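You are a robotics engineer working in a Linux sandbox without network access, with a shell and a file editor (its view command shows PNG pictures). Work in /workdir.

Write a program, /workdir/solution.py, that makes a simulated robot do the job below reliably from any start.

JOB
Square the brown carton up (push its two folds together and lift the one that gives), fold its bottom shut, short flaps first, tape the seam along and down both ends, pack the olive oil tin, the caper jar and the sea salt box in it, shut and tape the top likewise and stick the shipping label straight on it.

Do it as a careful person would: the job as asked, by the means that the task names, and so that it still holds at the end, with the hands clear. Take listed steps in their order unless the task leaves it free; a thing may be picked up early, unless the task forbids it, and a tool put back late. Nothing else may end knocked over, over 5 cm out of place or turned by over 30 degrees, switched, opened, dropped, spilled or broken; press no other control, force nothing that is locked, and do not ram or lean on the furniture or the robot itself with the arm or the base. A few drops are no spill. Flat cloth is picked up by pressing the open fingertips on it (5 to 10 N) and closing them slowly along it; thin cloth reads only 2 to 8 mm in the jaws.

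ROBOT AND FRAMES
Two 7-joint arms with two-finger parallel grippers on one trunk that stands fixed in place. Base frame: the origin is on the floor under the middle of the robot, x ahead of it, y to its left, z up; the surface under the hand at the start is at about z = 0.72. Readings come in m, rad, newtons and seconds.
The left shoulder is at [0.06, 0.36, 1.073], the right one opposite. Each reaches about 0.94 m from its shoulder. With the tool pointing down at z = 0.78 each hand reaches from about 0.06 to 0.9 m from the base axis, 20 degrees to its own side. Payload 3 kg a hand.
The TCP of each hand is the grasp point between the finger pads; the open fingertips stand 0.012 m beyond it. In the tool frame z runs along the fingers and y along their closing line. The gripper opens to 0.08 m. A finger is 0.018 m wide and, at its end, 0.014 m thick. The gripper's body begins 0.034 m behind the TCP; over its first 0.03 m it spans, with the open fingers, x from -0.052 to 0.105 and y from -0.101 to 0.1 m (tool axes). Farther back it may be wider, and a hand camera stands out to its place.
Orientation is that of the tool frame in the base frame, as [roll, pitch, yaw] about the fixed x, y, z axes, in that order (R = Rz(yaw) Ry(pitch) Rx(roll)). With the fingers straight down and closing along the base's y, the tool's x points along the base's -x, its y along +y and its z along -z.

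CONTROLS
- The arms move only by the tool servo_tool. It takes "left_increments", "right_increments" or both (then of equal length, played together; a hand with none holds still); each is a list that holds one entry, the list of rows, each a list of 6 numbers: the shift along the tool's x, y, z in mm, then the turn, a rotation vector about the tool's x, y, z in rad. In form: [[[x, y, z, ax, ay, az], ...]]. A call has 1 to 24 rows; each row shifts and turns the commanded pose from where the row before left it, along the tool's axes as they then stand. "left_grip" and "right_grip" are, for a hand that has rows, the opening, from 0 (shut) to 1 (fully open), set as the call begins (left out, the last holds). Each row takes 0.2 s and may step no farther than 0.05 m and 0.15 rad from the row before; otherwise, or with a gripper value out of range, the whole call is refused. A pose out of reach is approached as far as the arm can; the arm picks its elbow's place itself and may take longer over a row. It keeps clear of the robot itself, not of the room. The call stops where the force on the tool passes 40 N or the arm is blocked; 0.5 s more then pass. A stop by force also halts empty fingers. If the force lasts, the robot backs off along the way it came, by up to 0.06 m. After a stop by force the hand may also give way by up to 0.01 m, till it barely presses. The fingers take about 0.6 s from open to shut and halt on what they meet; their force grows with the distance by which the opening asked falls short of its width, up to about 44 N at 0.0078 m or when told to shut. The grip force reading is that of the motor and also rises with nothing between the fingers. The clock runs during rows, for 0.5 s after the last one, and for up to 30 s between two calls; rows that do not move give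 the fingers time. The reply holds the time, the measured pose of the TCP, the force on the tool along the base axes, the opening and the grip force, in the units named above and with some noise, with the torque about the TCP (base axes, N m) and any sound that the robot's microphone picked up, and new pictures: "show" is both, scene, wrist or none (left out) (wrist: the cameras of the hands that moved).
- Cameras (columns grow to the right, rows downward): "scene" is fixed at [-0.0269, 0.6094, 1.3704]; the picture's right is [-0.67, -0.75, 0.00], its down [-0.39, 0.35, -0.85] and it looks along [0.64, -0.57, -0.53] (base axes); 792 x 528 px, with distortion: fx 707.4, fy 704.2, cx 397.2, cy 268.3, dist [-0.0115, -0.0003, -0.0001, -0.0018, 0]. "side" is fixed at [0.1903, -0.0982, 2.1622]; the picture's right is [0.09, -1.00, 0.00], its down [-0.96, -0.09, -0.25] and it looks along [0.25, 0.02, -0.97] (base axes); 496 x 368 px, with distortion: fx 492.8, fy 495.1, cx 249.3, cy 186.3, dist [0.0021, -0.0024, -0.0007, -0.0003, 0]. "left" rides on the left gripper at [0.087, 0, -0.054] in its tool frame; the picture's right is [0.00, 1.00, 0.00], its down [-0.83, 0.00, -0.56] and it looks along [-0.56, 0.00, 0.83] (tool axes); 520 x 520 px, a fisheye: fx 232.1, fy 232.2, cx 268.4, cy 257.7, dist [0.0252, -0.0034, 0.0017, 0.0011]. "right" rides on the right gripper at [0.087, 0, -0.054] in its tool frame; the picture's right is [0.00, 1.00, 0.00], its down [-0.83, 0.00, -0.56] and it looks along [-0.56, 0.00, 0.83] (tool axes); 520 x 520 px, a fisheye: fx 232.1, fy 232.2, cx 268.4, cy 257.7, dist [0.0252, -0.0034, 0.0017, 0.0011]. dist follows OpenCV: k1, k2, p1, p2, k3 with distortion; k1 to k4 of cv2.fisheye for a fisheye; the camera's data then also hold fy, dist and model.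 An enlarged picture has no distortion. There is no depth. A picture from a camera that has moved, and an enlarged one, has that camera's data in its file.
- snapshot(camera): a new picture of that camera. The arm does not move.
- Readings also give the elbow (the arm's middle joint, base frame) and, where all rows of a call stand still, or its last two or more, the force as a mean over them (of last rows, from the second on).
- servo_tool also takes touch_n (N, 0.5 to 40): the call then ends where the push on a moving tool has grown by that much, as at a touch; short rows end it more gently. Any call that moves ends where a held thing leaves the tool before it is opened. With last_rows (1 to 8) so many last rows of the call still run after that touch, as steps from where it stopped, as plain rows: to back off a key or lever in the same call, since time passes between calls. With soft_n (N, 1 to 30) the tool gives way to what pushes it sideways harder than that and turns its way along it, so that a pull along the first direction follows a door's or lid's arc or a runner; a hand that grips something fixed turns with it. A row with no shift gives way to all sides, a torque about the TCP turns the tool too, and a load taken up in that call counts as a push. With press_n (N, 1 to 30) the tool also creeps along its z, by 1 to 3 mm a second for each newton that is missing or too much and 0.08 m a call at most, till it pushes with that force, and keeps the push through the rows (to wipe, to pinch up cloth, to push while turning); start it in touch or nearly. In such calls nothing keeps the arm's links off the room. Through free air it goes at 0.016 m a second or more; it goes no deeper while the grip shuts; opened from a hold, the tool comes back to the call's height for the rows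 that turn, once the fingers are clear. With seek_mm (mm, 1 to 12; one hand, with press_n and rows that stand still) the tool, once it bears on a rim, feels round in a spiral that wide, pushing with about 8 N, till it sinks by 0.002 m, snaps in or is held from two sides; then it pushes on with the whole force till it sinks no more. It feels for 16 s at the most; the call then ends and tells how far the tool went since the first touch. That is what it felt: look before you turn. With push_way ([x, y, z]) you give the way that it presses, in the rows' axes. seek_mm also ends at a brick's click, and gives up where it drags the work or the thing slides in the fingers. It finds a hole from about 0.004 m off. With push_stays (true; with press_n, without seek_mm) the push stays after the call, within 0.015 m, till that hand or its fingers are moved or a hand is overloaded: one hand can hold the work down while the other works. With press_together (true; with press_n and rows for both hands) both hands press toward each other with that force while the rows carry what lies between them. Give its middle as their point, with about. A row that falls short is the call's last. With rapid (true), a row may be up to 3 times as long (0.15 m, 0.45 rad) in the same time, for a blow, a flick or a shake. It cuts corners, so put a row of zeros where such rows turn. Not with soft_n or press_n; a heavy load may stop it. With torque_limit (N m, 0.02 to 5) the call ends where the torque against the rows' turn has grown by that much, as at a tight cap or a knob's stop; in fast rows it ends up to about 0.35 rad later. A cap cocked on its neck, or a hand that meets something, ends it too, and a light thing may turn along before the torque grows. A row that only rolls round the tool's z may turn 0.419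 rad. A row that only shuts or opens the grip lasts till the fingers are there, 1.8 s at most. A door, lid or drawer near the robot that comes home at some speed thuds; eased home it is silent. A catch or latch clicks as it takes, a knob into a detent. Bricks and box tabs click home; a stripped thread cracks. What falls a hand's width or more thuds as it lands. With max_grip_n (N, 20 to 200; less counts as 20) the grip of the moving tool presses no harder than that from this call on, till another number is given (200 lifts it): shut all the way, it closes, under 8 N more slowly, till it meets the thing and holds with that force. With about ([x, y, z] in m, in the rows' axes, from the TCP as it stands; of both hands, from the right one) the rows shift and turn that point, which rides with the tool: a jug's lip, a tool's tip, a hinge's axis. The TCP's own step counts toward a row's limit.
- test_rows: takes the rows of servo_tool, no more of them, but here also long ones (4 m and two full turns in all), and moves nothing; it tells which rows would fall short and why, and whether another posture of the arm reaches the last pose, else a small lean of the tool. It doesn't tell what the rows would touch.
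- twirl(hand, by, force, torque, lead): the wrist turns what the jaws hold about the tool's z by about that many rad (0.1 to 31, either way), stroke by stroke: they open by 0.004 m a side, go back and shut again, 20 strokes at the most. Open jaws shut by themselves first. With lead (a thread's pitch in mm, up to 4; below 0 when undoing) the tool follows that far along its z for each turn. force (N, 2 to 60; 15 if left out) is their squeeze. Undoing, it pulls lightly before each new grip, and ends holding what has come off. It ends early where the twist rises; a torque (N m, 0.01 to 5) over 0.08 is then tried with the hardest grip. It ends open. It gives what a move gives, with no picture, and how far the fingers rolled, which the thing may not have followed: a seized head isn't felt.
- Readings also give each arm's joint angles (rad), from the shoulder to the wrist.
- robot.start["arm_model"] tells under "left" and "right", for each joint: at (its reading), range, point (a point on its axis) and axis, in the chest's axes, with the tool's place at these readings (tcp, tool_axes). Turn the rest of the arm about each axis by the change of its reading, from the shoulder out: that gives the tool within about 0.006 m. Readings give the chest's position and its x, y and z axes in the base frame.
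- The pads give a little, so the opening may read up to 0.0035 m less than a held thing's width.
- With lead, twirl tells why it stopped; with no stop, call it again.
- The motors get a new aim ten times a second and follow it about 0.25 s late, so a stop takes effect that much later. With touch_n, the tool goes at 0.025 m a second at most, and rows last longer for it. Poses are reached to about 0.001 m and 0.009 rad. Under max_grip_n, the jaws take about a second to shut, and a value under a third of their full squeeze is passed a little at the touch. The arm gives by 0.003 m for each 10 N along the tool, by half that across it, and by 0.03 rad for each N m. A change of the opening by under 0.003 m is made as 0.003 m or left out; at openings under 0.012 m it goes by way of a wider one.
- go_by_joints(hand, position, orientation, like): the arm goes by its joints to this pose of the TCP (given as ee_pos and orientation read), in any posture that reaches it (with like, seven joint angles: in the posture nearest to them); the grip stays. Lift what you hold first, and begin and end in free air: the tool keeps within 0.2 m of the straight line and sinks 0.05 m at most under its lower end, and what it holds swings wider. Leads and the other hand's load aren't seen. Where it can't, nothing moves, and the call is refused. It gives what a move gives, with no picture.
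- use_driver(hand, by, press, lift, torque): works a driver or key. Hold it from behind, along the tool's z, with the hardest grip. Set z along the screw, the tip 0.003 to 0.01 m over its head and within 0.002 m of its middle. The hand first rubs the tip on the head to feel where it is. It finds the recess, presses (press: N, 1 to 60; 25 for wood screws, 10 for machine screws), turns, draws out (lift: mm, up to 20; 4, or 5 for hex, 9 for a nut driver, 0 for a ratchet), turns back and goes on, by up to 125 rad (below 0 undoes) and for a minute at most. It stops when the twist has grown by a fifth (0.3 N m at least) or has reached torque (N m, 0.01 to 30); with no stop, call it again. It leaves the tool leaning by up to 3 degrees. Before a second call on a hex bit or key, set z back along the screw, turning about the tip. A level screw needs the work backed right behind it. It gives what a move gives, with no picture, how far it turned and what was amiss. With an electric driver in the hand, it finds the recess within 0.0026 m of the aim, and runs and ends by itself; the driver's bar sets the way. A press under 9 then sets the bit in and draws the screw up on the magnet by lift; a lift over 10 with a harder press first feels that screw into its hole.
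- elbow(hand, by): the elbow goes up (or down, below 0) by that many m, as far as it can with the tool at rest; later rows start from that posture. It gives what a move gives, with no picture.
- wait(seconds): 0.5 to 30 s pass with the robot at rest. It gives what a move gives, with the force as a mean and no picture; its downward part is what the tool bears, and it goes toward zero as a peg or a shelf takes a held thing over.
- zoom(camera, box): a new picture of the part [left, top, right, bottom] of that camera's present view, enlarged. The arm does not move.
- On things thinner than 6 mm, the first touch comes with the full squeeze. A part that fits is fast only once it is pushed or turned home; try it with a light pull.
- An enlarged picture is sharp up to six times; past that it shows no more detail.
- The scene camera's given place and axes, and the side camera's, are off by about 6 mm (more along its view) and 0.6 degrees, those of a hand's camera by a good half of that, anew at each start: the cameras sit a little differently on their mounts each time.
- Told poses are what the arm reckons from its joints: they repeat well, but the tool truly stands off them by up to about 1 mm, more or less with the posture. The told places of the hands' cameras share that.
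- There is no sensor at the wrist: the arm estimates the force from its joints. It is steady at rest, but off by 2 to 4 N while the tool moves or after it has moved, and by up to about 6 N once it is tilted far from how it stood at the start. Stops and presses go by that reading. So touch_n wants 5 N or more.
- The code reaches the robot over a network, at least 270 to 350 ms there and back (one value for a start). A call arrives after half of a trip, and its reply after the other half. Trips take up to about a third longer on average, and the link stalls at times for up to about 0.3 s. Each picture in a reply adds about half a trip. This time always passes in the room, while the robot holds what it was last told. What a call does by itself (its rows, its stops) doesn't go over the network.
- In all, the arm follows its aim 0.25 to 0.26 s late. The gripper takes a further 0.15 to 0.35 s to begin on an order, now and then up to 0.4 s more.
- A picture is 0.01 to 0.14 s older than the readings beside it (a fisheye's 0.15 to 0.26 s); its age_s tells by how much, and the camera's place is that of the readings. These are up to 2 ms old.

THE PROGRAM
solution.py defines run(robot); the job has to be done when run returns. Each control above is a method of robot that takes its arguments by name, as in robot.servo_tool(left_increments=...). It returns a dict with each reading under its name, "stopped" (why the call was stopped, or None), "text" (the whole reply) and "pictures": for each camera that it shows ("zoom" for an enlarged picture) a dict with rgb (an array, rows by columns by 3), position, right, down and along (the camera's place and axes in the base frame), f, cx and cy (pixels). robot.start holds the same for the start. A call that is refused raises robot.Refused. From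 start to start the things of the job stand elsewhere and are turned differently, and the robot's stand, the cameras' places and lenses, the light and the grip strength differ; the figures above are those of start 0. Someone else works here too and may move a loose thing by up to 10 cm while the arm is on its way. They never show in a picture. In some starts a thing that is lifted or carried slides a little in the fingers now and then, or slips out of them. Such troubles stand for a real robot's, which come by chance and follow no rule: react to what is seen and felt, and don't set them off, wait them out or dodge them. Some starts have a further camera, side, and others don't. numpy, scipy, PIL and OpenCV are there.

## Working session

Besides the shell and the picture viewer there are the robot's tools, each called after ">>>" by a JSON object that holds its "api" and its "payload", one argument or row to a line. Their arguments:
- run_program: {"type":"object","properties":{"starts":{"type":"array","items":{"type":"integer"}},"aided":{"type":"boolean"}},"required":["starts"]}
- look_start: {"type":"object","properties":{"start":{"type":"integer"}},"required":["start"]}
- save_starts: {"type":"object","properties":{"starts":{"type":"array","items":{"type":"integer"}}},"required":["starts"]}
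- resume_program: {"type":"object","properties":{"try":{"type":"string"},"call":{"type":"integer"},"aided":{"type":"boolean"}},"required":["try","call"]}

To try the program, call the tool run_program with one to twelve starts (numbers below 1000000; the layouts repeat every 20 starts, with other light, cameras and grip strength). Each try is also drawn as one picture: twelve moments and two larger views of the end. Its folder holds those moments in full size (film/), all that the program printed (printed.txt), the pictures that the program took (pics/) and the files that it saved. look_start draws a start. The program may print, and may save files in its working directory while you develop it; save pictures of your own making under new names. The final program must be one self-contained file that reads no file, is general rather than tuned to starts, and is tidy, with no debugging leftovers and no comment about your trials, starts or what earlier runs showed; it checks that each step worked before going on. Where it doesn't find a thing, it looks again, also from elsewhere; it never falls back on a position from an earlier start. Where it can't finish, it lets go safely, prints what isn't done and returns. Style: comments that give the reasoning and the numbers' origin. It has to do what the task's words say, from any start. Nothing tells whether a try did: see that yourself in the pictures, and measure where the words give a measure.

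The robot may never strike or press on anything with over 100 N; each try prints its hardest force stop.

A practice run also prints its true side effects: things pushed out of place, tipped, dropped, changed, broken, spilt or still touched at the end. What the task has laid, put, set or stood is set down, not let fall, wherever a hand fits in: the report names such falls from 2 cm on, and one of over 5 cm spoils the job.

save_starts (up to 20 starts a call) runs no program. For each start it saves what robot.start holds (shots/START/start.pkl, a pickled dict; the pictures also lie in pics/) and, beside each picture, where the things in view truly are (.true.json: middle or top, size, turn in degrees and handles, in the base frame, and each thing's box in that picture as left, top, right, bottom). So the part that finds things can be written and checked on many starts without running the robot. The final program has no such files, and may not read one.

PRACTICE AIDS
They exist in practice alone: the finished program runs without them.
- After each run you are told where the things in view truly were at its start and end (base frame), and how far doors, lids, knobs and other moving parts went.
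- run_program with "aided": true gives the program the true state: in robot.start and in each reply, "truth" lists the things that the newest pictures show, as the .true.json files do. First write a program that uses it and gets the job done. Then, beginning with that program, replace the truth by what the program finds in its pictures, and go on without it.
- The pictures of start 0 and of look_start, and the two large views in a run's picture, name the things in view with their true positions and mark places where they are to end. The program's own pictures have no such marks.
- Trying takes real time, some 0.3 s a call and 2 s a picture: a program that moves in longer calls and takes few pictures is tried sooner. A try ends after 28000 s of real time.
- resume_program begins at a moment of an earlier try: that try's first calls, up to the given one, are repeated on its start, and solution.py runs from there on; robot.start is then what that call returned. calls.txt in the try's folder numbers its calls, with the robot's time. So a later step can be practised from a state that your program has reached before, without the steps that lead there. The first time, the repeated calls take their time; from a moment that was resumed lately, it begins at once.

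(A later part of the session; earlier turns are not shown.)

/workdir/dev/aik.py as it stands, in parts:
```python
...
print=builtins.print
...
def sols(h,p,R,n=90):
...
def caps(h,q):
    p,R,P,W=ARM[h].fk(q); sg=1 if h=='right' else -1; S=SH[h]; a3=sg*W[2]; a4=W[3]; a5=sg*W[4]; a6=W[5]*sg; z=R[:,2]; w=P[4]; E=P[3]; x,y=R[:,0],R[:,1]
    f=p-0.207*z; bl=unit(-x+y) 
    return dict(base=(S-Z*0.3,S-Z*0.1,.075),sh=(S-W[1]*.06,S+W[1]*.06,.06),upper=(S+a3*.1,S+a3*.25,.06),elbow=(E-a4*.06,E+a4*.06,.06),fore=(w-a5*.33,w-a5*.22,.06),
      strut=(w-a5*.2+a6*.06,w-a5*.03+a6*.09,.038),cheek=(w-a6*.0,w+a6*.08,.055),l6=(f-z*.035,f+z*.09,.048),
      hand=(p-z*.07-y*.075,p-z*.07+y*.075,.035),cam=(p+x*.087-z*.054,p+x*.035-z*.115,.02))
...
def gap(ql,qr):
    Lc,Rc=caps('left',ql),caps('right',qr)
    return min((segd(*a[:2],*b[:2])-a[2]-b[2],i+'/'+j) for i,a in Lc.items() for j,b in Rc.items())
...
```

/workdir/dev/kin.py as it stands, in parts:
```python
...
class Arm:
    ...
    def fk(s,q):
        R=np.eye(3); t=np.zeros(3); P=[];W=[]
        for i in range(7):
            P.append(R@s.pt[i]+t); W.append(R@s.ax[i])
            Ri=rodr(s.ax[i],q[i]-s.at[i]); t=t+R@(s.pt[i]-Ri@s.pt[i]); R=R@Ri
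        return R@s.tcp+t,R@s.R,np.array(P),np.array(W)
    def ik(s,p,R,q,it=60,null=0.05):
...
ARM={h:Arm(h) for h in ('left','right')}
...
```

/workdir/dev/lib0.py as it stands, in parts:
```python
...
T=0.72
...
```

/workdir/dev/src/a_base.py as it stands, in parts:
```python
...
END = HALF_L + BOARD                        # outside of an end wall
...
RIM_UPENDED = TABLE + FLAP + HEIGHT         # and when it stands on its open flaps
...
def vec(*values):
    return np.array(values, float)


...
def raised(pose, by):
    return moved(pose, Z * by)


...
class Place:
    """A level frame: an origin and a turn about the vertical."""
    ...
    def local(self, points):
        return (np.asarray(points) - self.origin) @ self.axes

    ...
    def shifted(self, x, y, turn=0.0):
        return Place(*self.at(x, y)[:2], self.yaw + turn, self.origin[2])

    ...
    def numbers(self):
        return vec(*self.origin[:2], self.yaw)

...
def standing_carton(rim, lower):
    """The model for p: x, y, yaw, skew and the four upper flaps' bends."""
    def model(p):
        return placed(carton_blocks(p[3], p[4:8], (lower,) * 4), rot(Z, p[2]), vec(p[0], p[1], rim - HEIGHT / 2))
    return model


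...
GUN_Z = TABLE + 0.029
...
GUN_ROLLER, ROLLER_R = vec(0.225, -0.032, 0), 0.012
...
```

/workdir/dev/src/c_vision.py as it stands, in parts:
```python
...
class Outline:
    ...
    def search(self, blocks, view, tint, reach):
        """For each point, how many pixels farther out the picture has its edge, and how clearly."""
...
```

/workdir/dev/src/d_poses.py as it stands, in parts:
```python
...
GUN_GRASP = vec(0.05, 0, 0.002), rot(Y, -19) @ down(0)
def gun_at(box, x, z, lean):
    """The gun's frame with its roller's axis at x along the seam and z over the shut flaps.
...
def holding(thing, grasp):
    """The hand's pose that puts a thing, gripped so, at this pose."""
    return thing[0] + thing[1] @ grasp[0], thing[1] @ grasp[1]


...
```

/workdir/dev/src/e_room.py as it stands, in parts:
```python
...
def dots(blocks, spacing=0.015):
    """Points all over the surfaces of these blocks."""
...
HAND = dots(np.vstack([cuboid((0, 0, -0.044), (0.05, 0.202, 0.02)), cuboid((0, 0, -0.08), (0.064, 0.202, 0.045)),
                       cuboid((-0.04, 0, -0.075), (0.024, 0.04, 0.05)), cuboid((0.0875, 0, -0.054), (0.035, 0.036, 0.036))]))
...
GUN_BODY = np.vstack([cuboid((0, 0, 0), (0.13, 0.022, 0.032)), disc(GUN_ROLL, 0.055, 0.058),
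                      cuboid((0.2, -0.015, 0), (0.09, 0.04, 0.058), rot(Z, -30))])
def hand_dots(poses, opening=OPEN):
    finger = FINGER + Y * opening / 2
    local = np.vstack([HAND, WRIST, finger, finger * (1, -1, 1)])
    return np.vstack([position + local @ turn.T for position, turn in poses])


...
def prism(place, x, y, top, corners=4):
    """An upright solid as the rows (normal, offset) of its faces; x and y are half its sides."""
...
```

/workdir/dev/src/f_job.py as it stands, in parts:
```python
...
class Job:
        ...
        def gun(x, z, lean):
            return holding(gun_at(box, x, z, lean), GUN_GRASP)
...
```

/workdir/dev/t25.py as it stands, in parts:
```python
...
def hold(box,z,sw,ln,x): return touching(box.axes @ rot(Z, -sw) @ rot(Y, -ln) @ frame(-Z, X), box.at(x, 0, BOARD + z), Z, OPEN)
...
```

View /tmp/a.jpg

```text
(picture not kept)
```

```bash
cd /workdir/dev; cat > t26.py <<'E'
from t25 import *
def nr(h,pose,q0,w):
    q,E,m=aik.sols(h,*pose,400)
    return q[((q-q0)**2*w).sum(1).argmin()] if len(q) else None
r=ROLLER_R; gunpts=dots(GUN_BODY,0.01)
sts=((472,-206,38.4),(450,-135,43),(500,-176,36.4),(516,-214,34.7),(434,-116,48.5),(508,-250,33.5))
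for ln in (34,42,50,56):
  for q3 in (-0.3,0.1,0.5,0.9):
    res=[]
    for st in sts:
        box=Place(st[0]/1e3,st[1]/1e3,st[2],RIM_UPENDED); L=hold(box,-0.008,48,ln,-0.04); ql=nr('left',L,np.array([1,.5,0,1.9,-1.3,.6,-1.2]),np.array([1,1,3,1,1,1,1]))
        gs=[]
        for spot in ((END+r+0.012,0.02,-18),(END+r+0.012,-0.04,-25),(END,r,-20)):
            qr=nr('right',holding(gun_at(box,*spot),GUN_GRASP),np.array([.1,1,q3,1,.8,2.,1.5]),np.array([.01,.1,1,.01,.05,.1,.1]))
            gs.append(aik.gap(ql,qr)[0] if qr is not None else -.999)
        o,A=gun_at(box,0.05,r-0.004,-5); P=np.vstack([o+gunpts@A.T,hand_dots([holding((o,A),GUN_GRASP)],0.022)]); H=hand_dots([L])
        g=np.linalg.norm(P[:,None]-H[None],axis=2).min(); res.append(f'{min(gs)*1000:4.0f}')
    print('lean',ln,'q3',q3,*res,'| gun gap %.0f'%(g*1000),'low %.0f'%((H[len(H)*0:len(HAND),2].min()-RIM_UPENDED)*1000),qr.round(1))
E
python3 t26.py
```

```text
lean 34 q3 -0.3  -27  -17  -36 -999  -25  -55 | gun gap 22 low 23 [ 0.2  0.8 -0.3  1.1  1.2  2.1  1.3]
lean 34 q3 0.1    3   17  -29 -999    8  -41 | gun gap 22 low 23 [-0.   0.8  0.1  1.1  0.9  2.   1.4]
lean 34 q3 0.5   34   47   -3 -999   41  -12 | gun gap 22 low 23 [-0.2  0.9  0.5  1.1  0.7  1.9  1.4]
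lean 34 q3 0.9   68   85   23 -999   74   18 | gun gap 22 low 23 [-0.4  1.   0.9  1.2  0.4  1.8  1.6]
lean 42 q3 -0.3    7   15  -16 -999    8  -25 | gun gap 23 low 13 [ 0.2  0.8 -0.3  1.1  1.2  2.1  1.3]
lean 42 q3 0.1   35   47   -7 -999   39  -10 | gun gap 23 low 13 [-0.   0.8  0.1  1.1  0.9  2.   1.4]
lean 42 q3 0.5   64   75   21 -999   70   17 | gun gap 23 low 13 [-0.2  0.9  0.5  1.1  0.7  1.9  1.4]
lean 42 q3 0.9   95  110   46 -999   99   44 | gun gap 23 low 13 [-0.4  1.   0.9  1.2  0.4  1.8  1.6]
lean 50 q3 -0.3   23   30    7 -999   17    4 | gun gap 23 low 3 [ 0.2  0.8 -0.3  1.1  1.2  2.1  1.3]
lean 50 q3 0.1   60   68   17 -999   54   21 | gun gap 23 low 3 [-0.   0.8  0.1  1.1  0.9  2.   1.4]
lean 50 q3 0.5   96  100   46 -999   92   47 | gun gap 23 low 3 [-0.2  0.9  0.5  1.1  0.7  1.9  1.4]
lean 50 q3 0.9   89  110   57 -999  101   61 | gun gap 23 low 3 [-0.4  1.   0.9  1.2  0.4  1.8  1.6]
lean 56 q3 -0.3   29   37   24 -999   24   18 | gun gap 24 low -5 [ 0.2  0.8 -0.3  1.1  1.2  2.1  1.3]
lean 56 q3 0.1   65   74   35 -999   61   34 | gun gap 24 low -5 [-0.   0.8  0.1  1.1  0.9  2.   1.4]
lean 56 q3 0.5   89  106   63 -999   98   66 | gun gap 24 low -5 [-0.2  0.9  0.5  1.1  0.7  1.9  1.4]
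lean 56 q3 0.9   80  103   62 -999   93   67 | gun gap 24 low -5 [-0.4  1.   0.9  1.2  0.4  1.8  1.6]
```

```bash
cd /workdir/dev; python3 - <<'E'
import glob,re,numpy as np
for d in sorted(glob.glob('../runs/07[046]_*')):
    log=open(d+'/log.txt').read(); Q={int(l.split()[0]):l for l in open(d+'/q.txt')}
    R={n:(np.array(eval(re.findall(r'R(\([^)]*\))',l)[0])),float(re.findall(r' o([\d.]+)',l)[1]),re.findall(r'q(\([^)]*\))',l)[1],l.split()[2]) for n,l in Q.items()}
    runs=[];cur=[]
    for n in sorted(R):
        if 20<R[n][1]<36: cur.append(n)
        elif cur: runs.append(cur);cur=[]
    for c in runs[:1]:
        if len(c)<20: continue
        near=min(c,key=lambda n:R[n][0][0])
        print(d[8:].ljust(12),'gun',R[c[0]][0][:2],R[c[0]][2],'P0',R[c[3]][2],'near',R[near][0][:2],R[near][2],'put',R[c[-1]][2])
E
```

```text
070_start1   gun [ 499 -482] (-0.2,0.5,0.1,2.3,1.9,0.1,-2.2) P0 (-0.0,0.6,0.2,1.3,0.9,2.0,1.3) near [ 280 -347] (-0.3,-0.1,-0.2,2.7,0.6,1.8,-0.6) put (-0.2,0.5,0.0,2.4,1.9,0.1,-2.2)
070_start13  gun [ 559 -439] (-0.5,0.6,0.5,2.4,0.9,-0.2,-1.3) P0 (0.0,0.6,0.1,1.3,1.0,2.1,1.3) near [ 279 -358] (-0.2,-0.1,-0.4,2.7,0.6,1.8,-0.6) put (-0.5,0.6,0.5,2.3,1.2,-0.2,-1.6)
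070_start3   gun [ 570 -529] (-0.5,0.6,0.3,2.3,1.0,0.0,-1.5) P0 (0.0,0.6,0.1,1.3,1.0,2.1,1.3) near [ 281 -355] (-0.2,-0.1,-0.4,2.7,0.6,1.8,-0.6) put (-0.4,0.6,0.2,2.2,1.2,0.0,-1.7)
070_start4   gun [ 560 -384] (-0.3,0.6,0.3,2.5,0.4,-0.2,-0.6) P0 (0.2,0.6,0.1,1.2,1.0,2.0,1.3) near [ 275 -305] (-0.1,-0.1,-0.3,2.8,0.7,1.7,-0.6) put (-0.3,0.6,0.3,2.5,0.6,-0.3,-0.7)
070_start5   gun [ 519 -499] (-0.4,0.6,0.2,2.3,1.7,-0.0,-2.1) P0 (-0.0,0.6,0.1,1.3,0.9,2.0,1.3) near [ 278 -352] (-0.3,-0.1,-0.2,2.7,0.6,1.8,-0.6) put (-0.3,0.5,0.1,2.3,1.7,0.1,-2.1)
070_start6   gun [ 506 -389] (0.1,0.5,-0.0,2.3,2.2,0.1,-2.2) P0 (0.1,0.7,0.2,1.2,1.0,1.9,1.4) near [ 280 -301] (-0.2,-0.2,-0.2,2.8,0.7,1.8,-0.6) put (0.2,0.5,-0.1,2.3,2.2,0.1,-2.2)
070_start7   gun [ 457 -541] (-0.3,0.5,-0.0,2.4,1.8,0.2,-2.3) P0 (-0.1,0.6,0.3,1.3,0.9,2.0,1.3) near [ 273 -347] (-0.5,-0.1,-0.1,2.7,0.6,1.8,-0.6) put (-0.2,0.5,-0.1,2.4,1.8,0.2,-2.3)
074_start0   gun [ 523 -376] (-0.7,0.7,0.8,2.5,1.0,-0.4,-1.4) P0 (0.2,0.6,0.1,1.2,1.0,2.0,1.3) near [ 245 -321] (-0.1,-0.1,-0.5,2.8,0.6,1.8,-1.0) put (0.2,0.5,-0.0,2.3,2.1,0.0,-2.1)
074_start11  gun [ 522 -532] (-0.6,0.6,0.4,2.3,1.5,-0.1,-2.0) P0 (-0.1,0.6,0.2,1.2,0.9,2.0,1.3) near [ 254 -377] (-0.5,-0.0,-0.3,2.7,0.5,1.9,-1.0) put (-0.5,0.6,0.2,2.3,1.6,0.0,-2.0)
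074_start12  gun [ 489 -427] (0.1,0.5,-0.1,2.4,2.0,0.1,-2.2) P0 (0.0,0.6,0.1,1.2,1.0,2.0,1.3) near [ 251 -361] (-0.3,-0.0,-0.3,2.7,0.5,1.8,-1.0) put (0.2,0.5,-0.2,2.4,2.0,0.2,-2.2)
074_start14  gun [ 445 -484] (-0.2,0.4,-0.0,2.5,2.1,0.1,-2.5) P0 (-0.2,0.7,0.4,1.2,0.8,2.0,1.4) near [ 264 -391] (-0.7,0.0,-0.0,2.6,0.5,1.9,-1.1) put (-0.1,0.4,-0.0,2.5,2.1,0.2,-2.5)
074_start3   gun [ 571 -534] (-0.5,0.6,0.3,2.2,1.1,0.0,-1.6) P0 (-0.0,0.6,0.1,1.3,1.0,2.1,1.3) near [ 248 -386] (-0.3,-0.0,-0.4,2.7,0.5,1.9,-1.1) put (-0.4,0.6,0.1,2.2,1.2,0.1,-1.7)
074_start4   gun [ 560 -385] (-0.3,0.6,0.3,2.5,0.5,-0.3,-0.6) P0 (0.2,0.6,0.1,1.3,1.0,2.0,1.3) near [ 238 -326] (-0.1,-0.1,-0.4,2.8,0.6,1.8,-1.0) put (-0.3,0.6,0.4,2.4,0.6,-0.3,-0.8)
074_start7   gun [ 456 -542] (-0.3,0.5,-0.0,2.4,1.8,0.2,-2.3) P0 (-0.1,0.6,0.3,1.3,0.9,2.0,1.3) near [ 241 -377] (-0.5,-0.0,-0.3,2.7,0.5,1.9,-1.1) put (-0.2,0.5,-0.1,2.4,1.8,0.2,-2.3)
074_start8   gun [ 445 -437] (2.3,-0.5,-2.7,2.8,-0.2,-0.3,-0.8) P0 (0.5,0.7,-0.8,1.2,1.4,2.4,1.1) near [ 256 -352] (0.1,-0.0,-0.8,2.7,0.6,1.8,-1.0) put (2.1,-0.6,-2.3,2.7,0.6,-0.3,-1.6)
074_start9   gun [ 470 -598] (-0.6,0.5,0.1,2.4,1.5,0.1,-2.1) P0 (-0.1,0.6,0.3,1.2,0.9,2.0,1.3) near [ 252 -375] (-0.5,-0.0,-0.2,2.7,0.5,1.9,-1.1) put (-0.5,0.5,0.0,2.4,1.5,0.2,-2.1)
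076_start10  gun [ 410 -392] (-0.0,0.4,0.0,2.5,2.6,0.1,-2.8) P0 (-0.3,0.8,1.0,1.4,0.5,1.7,1.5) near [ 249 -329] (-2.2,0.9,1.5,2.8,0.1,1.6,-0.4) put (-0.7,0.6,0.6,2.9,0.2,-0.6,-0.8)
076_start11  gun [ 520 -531] (-0.7,0.6,0.4,2.3,1.5,-0.1,-2.0) P0 (-0.1,0.6,0.2,1.3,0.9,2.0,1.2) near [ 262 -399] (-0.5,0.1,-0.2,2.6,0.5,1.9,-1.1) put (-0.5,0.6,0.2,2.3,1.6,0.0,-2.0)
076_start12  gun [ 489 -427] (0.1,0.5,-0.1,2.4,2.0,0.1,-2.2) P0 (0.0,0.6,0.1,1.3,0.9,2.0,1.2) near [ 262 -373] (-0.4,0.0,-0.3,2.7,0.5,1.9,-1.1) put (0.2,0.5,-0.2,2.4,2.0,0.2,-2.2)
076_start14  gun [ 445 -483] (-0.2,0.4,-0.0,2.5,2.1,0.1,-2.4) P0 (-0.2,0.6,0.4,1.3,0.8,2.0,1.3) near [ 259 -395] (-0.7,0.0,-0.0,2.6,0.5,1.9,-1.1) put (-0.2,0.4,-0.0,2.5,2.1,0.1,-2.5)
076_start16  gun [ 525 -586] (-0.5,0.6,0.1,2.3,1.3,0.1,-1.8) P0 (0.0,0.6,0.1,1.3,0.9,2.0,1.2) near [ 261 -397] (-0.3,0.0,-0.4,2.6,0.5,1.9,-1.1) put (-0.5,0.4,0.1,2.4,1.2,0.1,-1.7)
076_start17  gun [ 449 -529] (-0.2,0.5,-0.1,2.4,1.9,0.2,-2.3) P0 (-0.1,0.6,0.3,1.3,0.9,2.0,1.2) near [ 260 -398] (-0.5,0.0,-0.2,2.6,0.5,1.9,-1.1) put (-0.2,0.5,-0.1,2.4,1.9,0.2,-2.3)
076_start18  gun [ 448 -484] (-0.2,0.4,-0.0,2.5,2.1,0.1,-2.4) P0 (-0.2,0.6,0.4,1.3,0.8,2.0,1.3) near [ 256 -395] (-0.7,0.0,-0.0,2.6,0.5,1.9,-1.1) put (-0.2,0.4,-0.0,2.5,2.1,0.1,-2.5)
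076_start19  gun [ 560 -484] (-0.6,0.6,0.4,2.4,0.9,-0.1,-1.3) P0 (-0.1,0.7,0.1,1.2,1.0,2.1,1.3) near [ 275 -406] (-0.5,0.1,-0.3,2.6,0.6,1.9,-1.1) put (-0.6,0.6,0.4,2.3,1.2,-0.1,-1.6)
076_start2   gun [ 601 -395] (-0.3,0.6,0.3,2.3,0.7,-0.1,-0.9) P0 (0.1,0.7,-0.0,1.2,1.0,2.1,1.3) near [ 270 -357] (-0.1,-0.0,-0.5,2.7,0.6,1.8,-1.0) put (-0.2,0.6,0.3,2.3,0.9,-0.1,-1.1)
```

```bash
cd /workdir/dev; cat > t27.py <<'E'
from t25 import *
import re
seen=set()
for d in sorted(glob.glob('../runs/07[046]_*'))[::-1]:
    k=d.split('start')[1]; log=open(d+'/log.txt').read()
    m=re.search(r'\[5\].*?see \((\d+),(-?\d+),([\d.]+)\).*?refit v\d+r.*?refit v(\d+)r \((\d+),(-?\d+),(-?[\d.]+)\)',log,re.S)
    if not m or k in seen: continue
    seen.add(k); box=Place(int(m[1])/1e3,int(m[2])/1e3,float(m[3]),RIM_UPENDED); gun=Place(int(m[5])/1e3,int(m[6])/1e3,float(m[7]),GUN_Z)
    l=[l for l in open(d+'/q.txt') if int(l.split()[0])==int(m[4])+2][0]; qs=[np.array(eval(x)) for x in re.findall(r'q(\([^)]*\))',l)]
    qr=near('right',holding((gun.origin,gun.axes),GUN_GRASP),qs[1]); ql=near('left',hold(box,-0.008,48,42,-0.04),qs[0])
    C=aik.caps('right',qr); cart=dots(standing_carton(RIM_UPENDED,0)(vec(*box.numbers,0,90,90,90,90)),0.01)
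    def g(P,c): a,b,r=c; v=b-a; s=np.clip((P-a)@v/(v@v),0,1)[:,None]; return np.linalg.norm(P-a-s*v,axis=1).min()-r
    gc=min((g(cart,c),n) for n,c in C.items()); ga=aik.gap(ql,qr)
    fetching=prism(gun.shifted(0.005,0),0.085,0.112,2); 
    print(k.ljust(2),gun.numbers.round(3),'carton %.0f %s'%(gc[0]*1000,gc[1]),'arm %.0f %s'%(ga[0]*1000,ga[1]),'fetch %.0f'%(gap(np.vstack([cart,hand_dots([hold(box,0,48,42,-.04)])]),fetching)*1000),'cheek',(gun.local(C['cheek'][1])*1000).round(),'q',qr.round(1))
E
python3 t27.py; ./Q 74 8 136 150 R | cut -c1-100
```

```text
8  [ 0.402 -0.463 30.8  ] carton 50 hand arm 12 hand/cheek fetch 7 cheek [-20. 119. 197.] q [ 2.3 -0.5 -2.7  2.8 -0.2 -0.3 -0.8]
4  [ 0.511 -0.39   5.9  ] carton -5 cheek arm 5 hand/cheek fetch 19 cheek [-49. 114. 187.] q [-0.3  0.6  0.3  2.5  0.4 -0.3 -0.5]
2  [ 0.553 -0.404 11.4  ] carton 6 cheek arm 25 hand/cheek fetch 5 cheek [ -5. 118. 202.] q [-0.3  0.6  0.3  2.3  0.7 -0.1 -0.9]
19 [ 0.512 -0.492  8.7  ] carton 10 cheek arm 12 hand/cheek fetch 17 cheek [ 34. 106. 215.] q [-0.6  0.6  0.4  2.4  0.9 -0.2 -1.3]
18 [ 0.399 -0.494 10.5  ] carton 45 hand arm 49 hand/cheek fetch 34 cheek [ 95.  -6. 236.] q [-0.2  0.4 -0.   2.5  2.1  0.1 -2.5]
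17 [ 0.401 -0.537  9.9  ] carton 86 hand arm 78 hand/cheek fetch 75 cheek [ 95.   9. 236.] q [-0.2  0.5 -0.1  2.4  1.9  0.2 -2.3]
16 [ 0.475 -0.594  8.8  ] carton 128 cheek arm 97 l6/sh fetch 145 cheek [ 78.  62. 231.] q [-0.5  0.6  0.2  2.3  1.3  0.1 -1.9]
15 [ 0.538 -0.45   9.1  ] carton 5 cheek arm 13 hand/cheek fetch 16 cheek [ -8. 118. 201.] q [-0.4  0.6  0.3  2.4  0.6 -0.1 -0.9]
14 [ 0.397 -0.494 11.   ] carton 45 hand arm 47 hand/cheek fetch 32 cheek [ 95.  -8. 236.] q [-0.2  0.4 -0.   2.5  2.1  0.1 -2.5]
12 [ 0.441 -0.439 13.6  ] carton 14 hand arm 27 hand/cheek fetch 12 cheek [ 94.  19. 236.] q [ 0.1  0.5 -0.1  2.4  2.   0.1 -2.2]
11 [ 0.471 -0.538  8.1  ] carton 85 cheek arm 89 hand/cheek fetch 89 cheek [ 86.  46. 233.] q [-0.7  0.6  0.4  2.3  1.5 -0.1 -2. ]
10 [ 0.362 -0.404 13.6  ] carton 57 hand arm 65 hand/cheek fetch 30 cheek [ 86. -47. 233.] q [-0.   0.4  0.   2.5  2.6  0.1 -2.8]
9  [ 0.421 -0.607 10.2  ] carton 166 cheek arm 106 l6/sh fetch 169 cheek [ 91.  32. 235.] q [-0.6  0.5  0.1  2.4  1.5  0.1 -2.1]
7  [ 0.408 -0.551  9.6  ] carton 111 hand arm 107 l6/sh fetch 107 cheek [ 94.  12. 236.] q [-0.3  0.5 -0.   2.4  1.8  0.2 -2.3]
3  [ 0.523 -0.545 12.7  ] carton 97 cheek arm 100 l6/sh fetch 115 cheek [ 59.  87. 224.] q [-0.5  0.6  0.2  2.2  1.1  0.  -1.6]
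0  [ 0.473 -0.386 11.3  ] carton 16 cheek arm 13 hand/cheek fetch 24 cheek [ 40. 102. 218.] q [-0.7  0.7  0.8  2.5  1.  -0.4 -1.4]
6  [ 0.458 -0.396  9.5  ] carton 32 hand arm 52 hand/cheek fetch 21 cheek [ 93.  22. 236.] q [ 0.1  0.5 -0.1  2.3  2.2  0.1 -2.2]
5  [ 0.471 -0.507 10.2  ] carton 82 cheek arm 90 hand/cheek fetch 75 cheek [ 90.  35. 235.] q [-0.4  0.5  0.2  2.3  1.7  0.  -2.1]
13 [ 0.512 -0.449 11.6  ] carton 16 cheek arm 29 hand/cheek fetch 23 cheek [ 33. 106. 215.] q [-0.5  0.6  0.5  2.4  0.9 -0.2 -1.3]
1  [ 0.451 -0.492 10.4  ] carton 64 hand arm 77 hand/cheek fetch 60 cheek [ 93.  21. 236.] q [-0.2  0.5  0.1  2.3  1.9  0.1 -2.2]
137 326 go_by (410,-415,960) F(1,-1,0) o80.2 q(0.5,-0.5,-0.7,2.8,-0.4,0.8,0.3)
139 329 servo (445,-438,952) F(-1,1,-1) o39.9 q(0.6,-0.6,-1.1,2.8,-0.6,0.5,-0.5)
140 331 servo (445,-438,861) F(1,0,1) o39.9 q(1.2,-0.3,-1.7,2.9,-0.4,0.1,-0.6)
142 334 servo (445,-438,806) F(-1,-0,0) o39.9 q(1.9,-0.4,-2.4,2.8,-0.3,-0.1,-0.7)
144 337 servo (445,-438,759) F(0,0,1) o39.9 q(2.2,-0.5,-2.7,2.8,-0.2,-0.3,-0.8)
145 339 servo (445,-437,751) F(-0,1,2) o39.9 q(2.3,-0.5,-2.7,2.8,-0.2,-0.3,-0.8)
146 341 servo (445,-437,751) F(-1,0,4) o22.0 q(2.3,-0.5,-2.7,2.8,-0.2,-0.3,-0.8)
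147 343 servo (445,-437,792) F(-0,-1,-5) o22.0 q(2.1,-0.4,-2.5,2.8,-0.3,-0.2,-0.8)
148 346 servo (445,-437,1051) F(-1,-0,-7) o22.0 q(0.5,-0.8,-0.8,2.7,-0.5,0.8,-0.4)
150 352 servo (631,-145,1164) F(1,-1,-4) o22.0 q(0.5,0.7,-0.8,1.2,1.4,2.4,1.1)
```

```bash
cd /workdir/dev; cat > t28.py <<'E'
from t25 import *
import re
from kin import ARM
def track(h,q,poses,null=0.0):
    a=ARM[h]; out=[]; p0,R0=a.fk(q)[:2]
    for p,R in poses:
        rv=Rotation.from_matrix(R0.T@R).as_rotvec(); n=int(max(np.linalg.norm(p-p0)/0.006,np.linalg.norm(rv)/0.03))+1
        for j in range(1,n+1): q,e=a.ik(p0+(p-p0)*j/n,R0@Rotation.from_rotvec(rv*j/n).as_matrix(),q,12,null)
        out.append(q); p0,R0=p,R
    return out
if __name__=='__main__':
  for r,k in ((76,4),(74,8),(76,10),(76,12),(74,0),(76,19),(76,16)):
    d=f'../runs/0{r}_start{k}'; log=open(d+'/log.txt').read()
    m=re.search(r'\[5\].*?refit v\d+r.*?refit v(\d+)r \((\d+),(-?\d+),(-?[\d.]+)\)',log,re.S); n=int(m[1]); gun=Place(int(m[2])/1e3,int(m[3])/1e3,float(m[4]),GUN_Z)
    Q={int(l.split()[0]):np.array(eval(re.findall(r'q(\([^)]*\))',l)[1])) for l in open(d+'/q.txt')}
    P=holding((gun.origin,gun.axes),GUN_GRASP); q=near('right',raised(P,0.2),Q[n-4])
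    o=track('right',q,[raised(P,0.11),P,raised(P,0.3)])
    print(k,'start',q.round(1),'\n   sim',*[x.round(1) for x in o],'\n   log',Q[n-3],Q[n+2],Q.get(n+5))
    if k in(4,19):
        q,E,mg=aik.sols('right',*P,60)
        for qq,e in zip(q,E):
            if qq[1]>0 and e[2]>1.2: print('     ',qq.round(1),e.round(2),(gun.local(aik.caps('right',qq)['cheek'][1])*1000).round())
E
python3 t28.py
```

```text
4 start [-0.1 -0.   0.   2.6  0.2  0.3 -0.3] 
   sim [-0.1  0.2  0.1  2.6  0.4  0.  -0.5] [-0.3  0.6  0.3  2.5  0.4 -0.3 -0.6] [-0.1 -0.2  0.   2.5  0.1  0.6 -0.2] 
   log [-0.1  0.2  0.1  2.6  0.4  0.  -0.5] [-0.3  0.6  0.3  2.5  0.4 -0.3 -0.5] None
      [-0.8  0.9  0.9  2.2  1.3 -0.6 -1.7] [ 0.31 -0.5   1.23] [ 69.  76. 227.]
      [-0.6  0.8  0.8  2.3  1.3 -0.5 -1.6] [ 0.31 -0.47  1.25] [ 61.  85. 225.]
      [-0.5  0.7  0.7  2.3  1.3 -0.4 -1.5] [ 0.31 -0.45  1.27] [ 53.  92. 222.]
      [-0.5  0.7  0.6  2.3  1.2 -0.3 -1.4] [ 0.31 -0.44  1.27] [ 45.  99. 219.]
      [-0.4  0.7  0.6  2.3  1.1 -0.3 -1.3] [ 0.3  -0.43  1.28] [ 35. 105. 216.]
      [-0.4  0.6  0.5  2.4  1.1 -0.3 -1.2] [ 0.3  -0.42  1.28] [ 25. 110. 212.]
      [-0.4  0.6  0.5  2.4  1.  -0.3 -1.1] [ 0.3  -0.42  1.28] [ 15. 114. 209.]
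      [-0.4  0.6  0.4  2.4  0.9 -0.3 -1. ] [ 0.3  -0.41  1.29] [  4. 117. 205.]
      [-0.3  0.6  0.4  2.4  0.8 -0.3 -0.9] [ 0.3  -0.41  1.29] [ -6. 118. 201.]
      [-0.3  0.6  0.4  2.4  0.7 -0.3 -0.8] [ 0.3  -0.41  1.29] [-17. 119. 198.]
      [-0.3  0.6  0.3  2.5  0.6 -0.3 -0.7] [ 0.3  -0.41  1.29] [-28. 118. 194.]
      [-0.3  0.6  0.3  2.5  0.5 -0.3 -0.6] [ 0.3  -0.4   1.29] [-39. 117. 190.]
      [-0.3  0.6  0.3  2.5  0.4 -0.3 -0.5] [ 0.3  -0.4   1.29] [-50. 114. 187.]
      [-0.2  0.6  0.2  2.5  0.3 -0.2 -0.4] [ 0.3  -0.4   1.29] [-60. 110. 183.]
      [-0.2  0.6  0.2  2.5  0.2 -0.2 -0.3] [ 0.3  -0.4   1.29] [-70. 105. 180.]
      [-0.2  0.6  0.1  2.5  0.  -0.2 -0.3] [ 0.3  -0.4   1.29] [-79.  99. 176.]
      [-0.2  0.6  0.1  2.5 -0.1 -0.2 -0.2] [ 0.3  -0.4   1.29] [-88.  93. 173.]
      [-0.2  0.6  0.1  2.5 -0.2 -0.2 -0.1] [ 0.3  -0.39  1.29] [-96.  85. 171.]
      [-0.1  0.6  0.   2.5 -0.3 -0.2  0. ] [ 0.3  -0.39  1.29] [-104.   76.  168.]
      [-0.1  0.6 -0.   2.5 -0.4 -0.3  0.1] [ 0.3  -0.39  1.29] [-110.   67.  166.]
      [-0.1  0.6 -0.1  2.5 -0.5 -0.3  0.2] [ 0.3  -0.39  1.29] [-116.   57.  164.]
      [-0.1  0.6 -0.1  2.5 -0.6 -0.3  0.3] [ 0.3  -0.39  1.29] [-121.   47.  162.]
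      [-0.1  0.6 -0.1  2.4 -0.7 -0.3  0.4] [ 0.3  -0.39  1.29] [-124.   36.  161.]
      [-0.   0.6 -0.2  2.4 -0.8 -0.3  0.5] [ 0.3  -0.38  1.29] [-127.   25.  160.]
      [-0.   0.6 -0.2  2.4 -0.9 -0.3  0.6] [ 0.3  -0.38  1.29] [-129.   14.  159.]
      [ 0.   0.6 -0.3  2.4 -1.  -0.3  0.7] [ 0.31 -0.38  1.29] [-130.    2.  159.]
      [ 0.   0.6 -0.3  2.4 -1.1 -0.3  0.8] [ 0.31 -0.37  1.28] [-129.   -9.  159.]
      [ 0.1  0.6 -0.3  2.3 -1.1 -0.3  0.9] [ 0.31 -0.37  1.28] [-128.  -21.  160.]
      [ 0.1  0.6 -0.4  2.3 -1.2 -0.3  1. ] [ 0.31 -0.36  1.28] [-126.  -32.  160.]
      [ 0.2  0.7 -0.5  2.3 -1.3 -0.4  1.1] [ 0.32 -0.34  1.27] [-122.  -43.  162.]
      [ 0.3  0.7 -0.6  2.3 -1.3 -0.5  1.2] [ 0.32 -0.32  1.26] [-118.  -53.  163.]
      [-0.2  0.7  0.2  2.   2.8 -0.2 -3. ] [ 0.32 -0.39  1.27] [ 78. -64. 230.]
      [-0.2  0.7  0.2  2.   2.7 -0.2 -2.9] [ 0.32 -0.39  1.27] [ 83. -54. 232.]
      [-0.2  0.7  0.2  2.   2.6 -0.2 -2.8] [ 0.32 -0.39  1.27] [ 87. -43. 234.]
      [-0.2  0.7  0.2  2.   2.5 -0.2 -2.7] [ 0.32 -0.39  1.27] [ 91. -32. 235.]
      [-0.2  0.7  0.2  2.   2.4 -0.2 -2.6] [ 0.32 -0.39  1.28] [ 93. -21. 236.]
      [-0.2  0.6  0.2  2.1  2.4 -0.2 -2.5] [ 0.31 -0.38  1.28] [ 95.  -9. 236.]
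      [-0.2  0.6  0.2  2.1  2.3 -0.2 -2.4] [ 0.31 -0.38  1.28] [ 95.   2. 236.]
      [-0.1  0.6  0.2  2.1  2.2 -0.1 -2.3] [ 0.31 -0.38  1.28] [ 94.  14. 236.]
      [-0.1  0.6  0.2  2.1  2.1 -0.1 -2.2] [ 0.31 -0.37  1.28] [ 93.  25. 236.]
      [-0.1  0.6  0.2  2.1  2.  -0.1 -2.1] [ 0.31 -0.37  1.28] [ 90.  36. 235.]
      [-0.1  0.6  0.2  2.2  1.9 -0.1 -2. ] [ 0.31 -0.36  1.29] [ 86.  47. 233.]
      [ 0.   0.6  0.1  2.2  1.9 -0.1 -1.9] [ 0.31 -0.35  1.29] [ 81.  57. 232.]
      [ 0.1  0.6 -0.   2.2  1.8 -0.  -1.8] [ 0.3  -0.33  1.29] [ 75.  67. 230.]
      [ 0.3  0.6 -0.2  2.2  1.8  0.1 -1.7] [ 0.3  -0.29  1.29] [ 69.  76. 227.]
      [ 0.6  0.7 -0.5  2.3  1.8  0.3 -1.6] [ 0.29 -0.24  1.28] [ 62.  85. 225.]
      [ 0.9  0.8 -0.8  2.3  1.9  0.5 -1.5] [ 0.27 -0.18  1.25] [ 53.  92. 222.]
      [ 1.1  1.  -1.   2.3  1.9  0.7 -1.4] [ 0.24 -0.13  1.21] [ 45.  99. 219.]
      [-1.2  0.9  0.9  2.3 -1.9  0.4  1.1] [ 0.23 -0.59  1.23] [-122.  -43.  162.]
      [-0.9  0.7  0.6  2.3 -1.8  0.2  1.2] [ 0.26 -0.54  1.26] [-118.  -53.  163.]
      [-0.7  0.7  0.4  2.2 -1.8  0.1  1.3] [ 0.28 -0.49  1.28] [-112.  -63.  165.]
      [-0.5  0.6  0.2  2.2 -1.8 -0.   1.4] [ 0.29 -0.46  1.28] [-106.  -73.  167.]
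      [-0.4  0.6  0.1  2.2 -1.9 -0.1  1.5] [ 0.3  -0.44  1.28] [-99. -82. 170.]
      [-0.3  0.6  0.   2.2 -2.  -0.1  1.6] [ 0.3  -0.43  1.28] [-91. -90. 172.]
      [-0.3  0.6  0.   2.1 -2.  -0.1  1.7] [ 0.3  -0.43  1.28] [-83. -97. 175.]
      [-0.2  0.6 -0.   2.1 -2.1 -0.1  1.8] [ 0.31 -0.42  1.28] [ -74. -103.  178.]
      [-0.2  0.6 -0.   2.1 -2.2 -0.1  1.9] [ 0.31 -0.42  1.28] [ -64. -108.  182.]
      [-0.2  0.6 -0.   2.1 -2.3 -0.2  2. ] [ 0.31 -0.41  1.28] [ -54. -113.  185.]
8 start [ 0.6 -0.6 -1.1  2.8 -0.6  0.4 -0.4] 
   sim [ 1.2 -0.3 -1.7  2.9 -0.4  0.1 -0.6] [ 2.3 -0.5 -2.7  2.8 -0.2 -0.3 -0.8] [ 0.6 -0.8 -0.8  2.7 -0.5  0.8 -0.4] 
   log [ 1.2 -0.3 -1.7  2.9 -0.4  0.1 -0.6] [ 2.3 -0.5 -2.7  2.8 -0.2 -0.3 -0.8] [ 0.5 -0.8 -0.8  2.7 -0.5  0.8 -0.4]
10 start [-0.6 -0.6  0.7  3.   1.   0.5 -1.1] 
   sim [-0.5 -0.1  0.7  2.9  1.5  0.1 -1.6] [-0.1  0.4  0.   2.5  2.6  0.1 -2.9] [-0.7 -0.9  0.6  2.9  0.8  0.9 -0.9] 
   log [-0.5 -0.1  0.7  2.9  1.5  0.1 -1.6] [-0.   0.4  0.   2.5  2.6  0.1 -2.8] [-0.7 -0.9  0.6  2.9  0.8  0.9 -1. ]
12 start [-0.1 -0.2 -0.1  2.8  0.4  0.3 -0.7] 
   sim [ 0.1  0.1 -0.1  2.7  1.1  0.1 -1.4] [ 0.1  0.5 -0.1  2.4  2.   0.1 -2.3] [-0.2 -0.5 -0.   2.7  0.2  0.6 -0.6] 
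   log [ 0.1  0.1 -0.1  2.7  1.1  0.1 -1.3] [ 0.1  0.5 -0.1  2.4  2.   0.1 -2.2] [-0.2 -0.4 -0.   2.7  0.2  0.6 -0.6]
0 start [ 0.  -0.1 -0.   2.7  0.3  0.3 -0.5] 
   sim [ 0.   0.1  0.1  2.6  0.9  0.  -1. ] [-0.7  0.7  0.8  2.5  1.1 -0.5 -1.4] [ 0.  -0.4 -0.1  2.6  0.1  0.6 -0.3] 
   log [ 0.1  0.1  0.   2.6  0.9  0.  -1. ] [-0.7  0.7  0.8  2.5  1.  -0.4 -1.4] [ 0.  -0.4 -0.1  2.6  0.1  0.6 -0.3]
19 start [-0.7  0.   0.5  2.5  0.4  0.3 -0.7] 
   sim [-0.7  0.3  0.4  2.5  0.3  0.1 -0.7] [-0.6  0.6  0.3  2.4  0.2 -0.2 -0.7] [-0.7 -0.2  0.5  2.4  0.4  0.6 -0.7] 
   log [-0.3  0.2  0.1  2.5  0.7  0.1 -1. ] [-0.6  0.6  0.4  2.4  0.9 -0.2 -1.3] [-0.2 -0.2 -0.1  2.4  0.2  0.6 -0.6]
      [-0.4  0.6  0.3  2.3  1.4 -0.1 -1.7] [ 0.29 -0.44  1.29] [ 69.  76. 227.]
      [-0.5  0.6  0.4  2.3  1.2 -0.1 -1.6] [ 0.29 -0.45  1.29] [ 61.  85. 225.]
      [-0.5  0.6  0.4  2.3  1.1 -0.1 -1.5] [ 0.29 -0.46  1.29] [ 53.  92. 222.]
      [-0.6  0.6  0.4  2.3  1.  -0.1 -1.4] [ 0.29 -0.46  1.29] [ 45.  99. 219.]
      [-0.6  0.6  0.4  2.4  0.9 -0.2 -1.3] [ 0.28 -0.47  1.29] [ 35. 105. 216.]
      [-0.6  0.6  0.4  2.4  0.8 -0.2 -1.2] [ 0.28 -0.47  1.29] [ 25. 110. 212.]
      [-0.6  0.6  0.4  2.4  0.7 -0.2 -1.1] [ 0.28 -0.47  1.29] [ 15. 114. 209.]
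      [-0.6  0.6  0.4  2.4  0.6 -0.2 -1. ] [ 0.28 -0.47  1.29] [  4. 117. 205.]
      [-0.6  0.6  0.4  2.4  0.5 -0.2 -0.9] [ 0.28 -0.47  1.29] [ -6. 118. 201.]
      [-0.6  0.6  0.4  2.4  0.4 -0.2 -0.8] [ 0.28 -0.47  1.29] [-17. 119. 198.]
      [-0.6  0.6  0.3  2.4  0.2 -0.2 -0.7] [ 0.28 -0.47  1.29] [-28. 118. 194.]
      [-0.6  0.6  0.3  2.4  0.1 -0.2 -0.6] [ 0.28 -0.47  1.29] [-39. 117. 190.]
      [-0.6  0.6  0.3  2.4  0.  -0.2 -0.5] [ 0.28 -0.48  1.29] [-50. 114. 187.]
      [-0.6  0.6  0.3  2.4 -0.1 -0.2 -0.4] [ 0.28 -0.48  1.29] [-60. 110. 183.]
      [-0.6  0.6  0.2  2.4 -0.2 -0.2 -0.3] [ 0.28 -0.48  1.29] [-70. 105. 180.]
      [-0.6  0.6  0.2  2.4 -0.3 -0.2 -0.3] [ 0.28 -0.48  1.29] [-79.  99. 176.]
      [-0.6  0.6  0.2  2.4 -0.4 -0.2 -0.2] [ 0.28 -0.48  1.29] [-88.  93. 173.]
      [-0.6  0.6  0.2  2.4 -0.5 -0.2 -0.1] [ 0.28 -0.48  1.29] [-96.  85. 171.]
      [-0.6  0.6  0.2  2.4 -0.6 -0.2  0. ] [ 0.28 -0.48  1.29] [-104.   76.  168.]
      [-0.6  0.6  0.1  2.4 -0.7 -0.2  0.1] [ 0.28 -0.48  1.28] [-110.   67.  166.]
      [-0.6  0.6  0.1  2.4 -0.9 -0.2  0.2] [ 0.28 -0.49  1.28] [-116.   57.  164.]
      [-0.6  0.6  0.1  2.3 -1.  -0.2  0.3] [ 0.28 -0.49  1.28] [-121.   47.  162.]
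      [-0.6  0.6  0.1  2.3 -1.1 -0.1  0.4] [ 0.28 -0.49  1.28] [-124.   36.  161.]
      [-0.6  0.6  0.1  2.3 -1.2 -0.1  0.5] [ 0.27 -0.5   1.28] [-127.   25.  160.]
      [-0.7  0.6  0.2  2.3 -1.3 -0.1  0.6] [ 0.27 -0.51  1.28] [-129.   14.  159.]
      [-0.8  0.7  0.3  2.2 -1.4 -0.   0.7] [ 0.26 -0.53  1.27] [-130.    2.  159.]
      [-0.6  0.7  0.3  1.9  2.8 -0.3 -3.4] [ 0.3  -0.48  1.25] [ 48. -97. 220.]
      [-0.6  0.7  0.4  1.9  2.7 -0.3 -3.3] [ 0.3  -0.48  1.25] [ 56. -90. 223.]
      [-0.6  0.7  0.4  1.9  2.7 -0.3 -3.2] [ 0.3  -0.48  1.25] [ 64. -82. 226.]
      [-0.6  0.7  0.4  1.9  2.6 -0.3 -3.1] [ 0.3  -0.48  1.26] [ 71. -73. 228.]
      [-0.6  0.7  0.5  1.9  2.5 -0.3 -3. ] [ 0.3  -0.49  1.26] [ 78. -64. 230.]
      [-0.6  0.7  0.5  2.   2.4 -0.3 -2.9] [ 0.3  -0.49  1.26] [ 83. -54. 232.]
      [-0.7  0.7  0.5  2.   2.3 -0.3 -2.8] [ 0.3  -0.49  1.26] [ 87. -43. 234.]
      [-0.7  0.7  0.6  2.   2.2 -0.3 -2.7] [ 0.3  -0.49  1.26] [ 91. -32. 235.]
      [-0.7  0.8  0.6  2.   2.1 -0.3 -2.6] [ 0.29 -0.49  1.26] [ 93. -21. 236.]
      [-0.7  0.8  0.6  2.1  2.  -0.3 -2.5] [ 0.29 -0.5   1.26] [ 95.  -9. 236.]
      [-0.8  0.8  0.7  2.1  1.9 -0.3 -2.4] [ 0.29 -0.51  1.25] [ 95.   2. 236.]
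      [-0.8  0.8  0.7  2.1  1.7 -0.4 -2.3] [ 0.28 -0.52  1.25] [ 94.  14. 236.]
      [ 0.7  0.8 -0.8  2.3  1.8  0.6 -1.7] [ 0.3  -0.23  1.25] [ 69.  76. 227.]
      [-1.3  0.9  0.8  2.2 -1.7  0.4  0.7] [ 0.19 -0.62  1.22] [-130.    2.  159.]
      [-0.1  0.7 -0.4  2.1 -1.7 -0.4  1.2] [ 0.32 -0.42  1.26] [-118.  -53.  163.]
      [-0.3  0.7 -0.2  2.1 -1.8 -0.3  1.3] [ 0.31 -0.45  1.26] [-112.  -64.  165.]
      [-0.3  0.7 -0.2  2.1 -1.9 -0.3  1.4] [ 0.31 -0.46  1.26] [-106.  -73.  167.]
      [-0.4  0.7 -0.1  2.  -2.  -0.3  1.5] [ 0.31 -0.46  1.26] [-99. -82. 170.]
      [-0.4  0.7 -0.1  2.  -2.1 -0.3  1.6] [ 0.3  -0.47  1.26] [-91. -90. 172.]
      [-0.4  0.7 -0.   2.  -2.2 -0.3  1.7] [ 0.3  -0.47  1.26] [-83. -97. 175.]
      [-0.4  0.7 -0.   2.  -2.3 -0.3  1.8] [ 0.3  -0.47  1.26] [ -74. -103.  178.]
      [-0.4  0.7  0.   2.  -2.4 -0.3  1.9] [ 0.3  -0.47  1.26] [ -64. -108.  182.]
      [-0.4  0.7  0.   1.9 -2.5 -0.3  2. ] [ 0.3  -0.47  1.26] [ -54. -113.  185.]
16 start [-0.2  0.  -0.3  2.5  0.5  0.4 -1. ] 
   sim [-0.3  0.2 -0.1  2.4  0.9  0.3 -1.4] [-0.5  0.6  0.1  2.3  1.4  0.1 -1.9] [-0.2 -0.2 -0.3  2.4  0.2  0.7 -0.8] 
   log [-0.3  0.2 -0.1  2.4  0.9  0.3 -1.4] [-0.5  0.6  0.1  2.3  1.3  0.1 -1.8] [-0.3 -0.2 -0.2  2.4  0.2  0.7 -0.8]
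```

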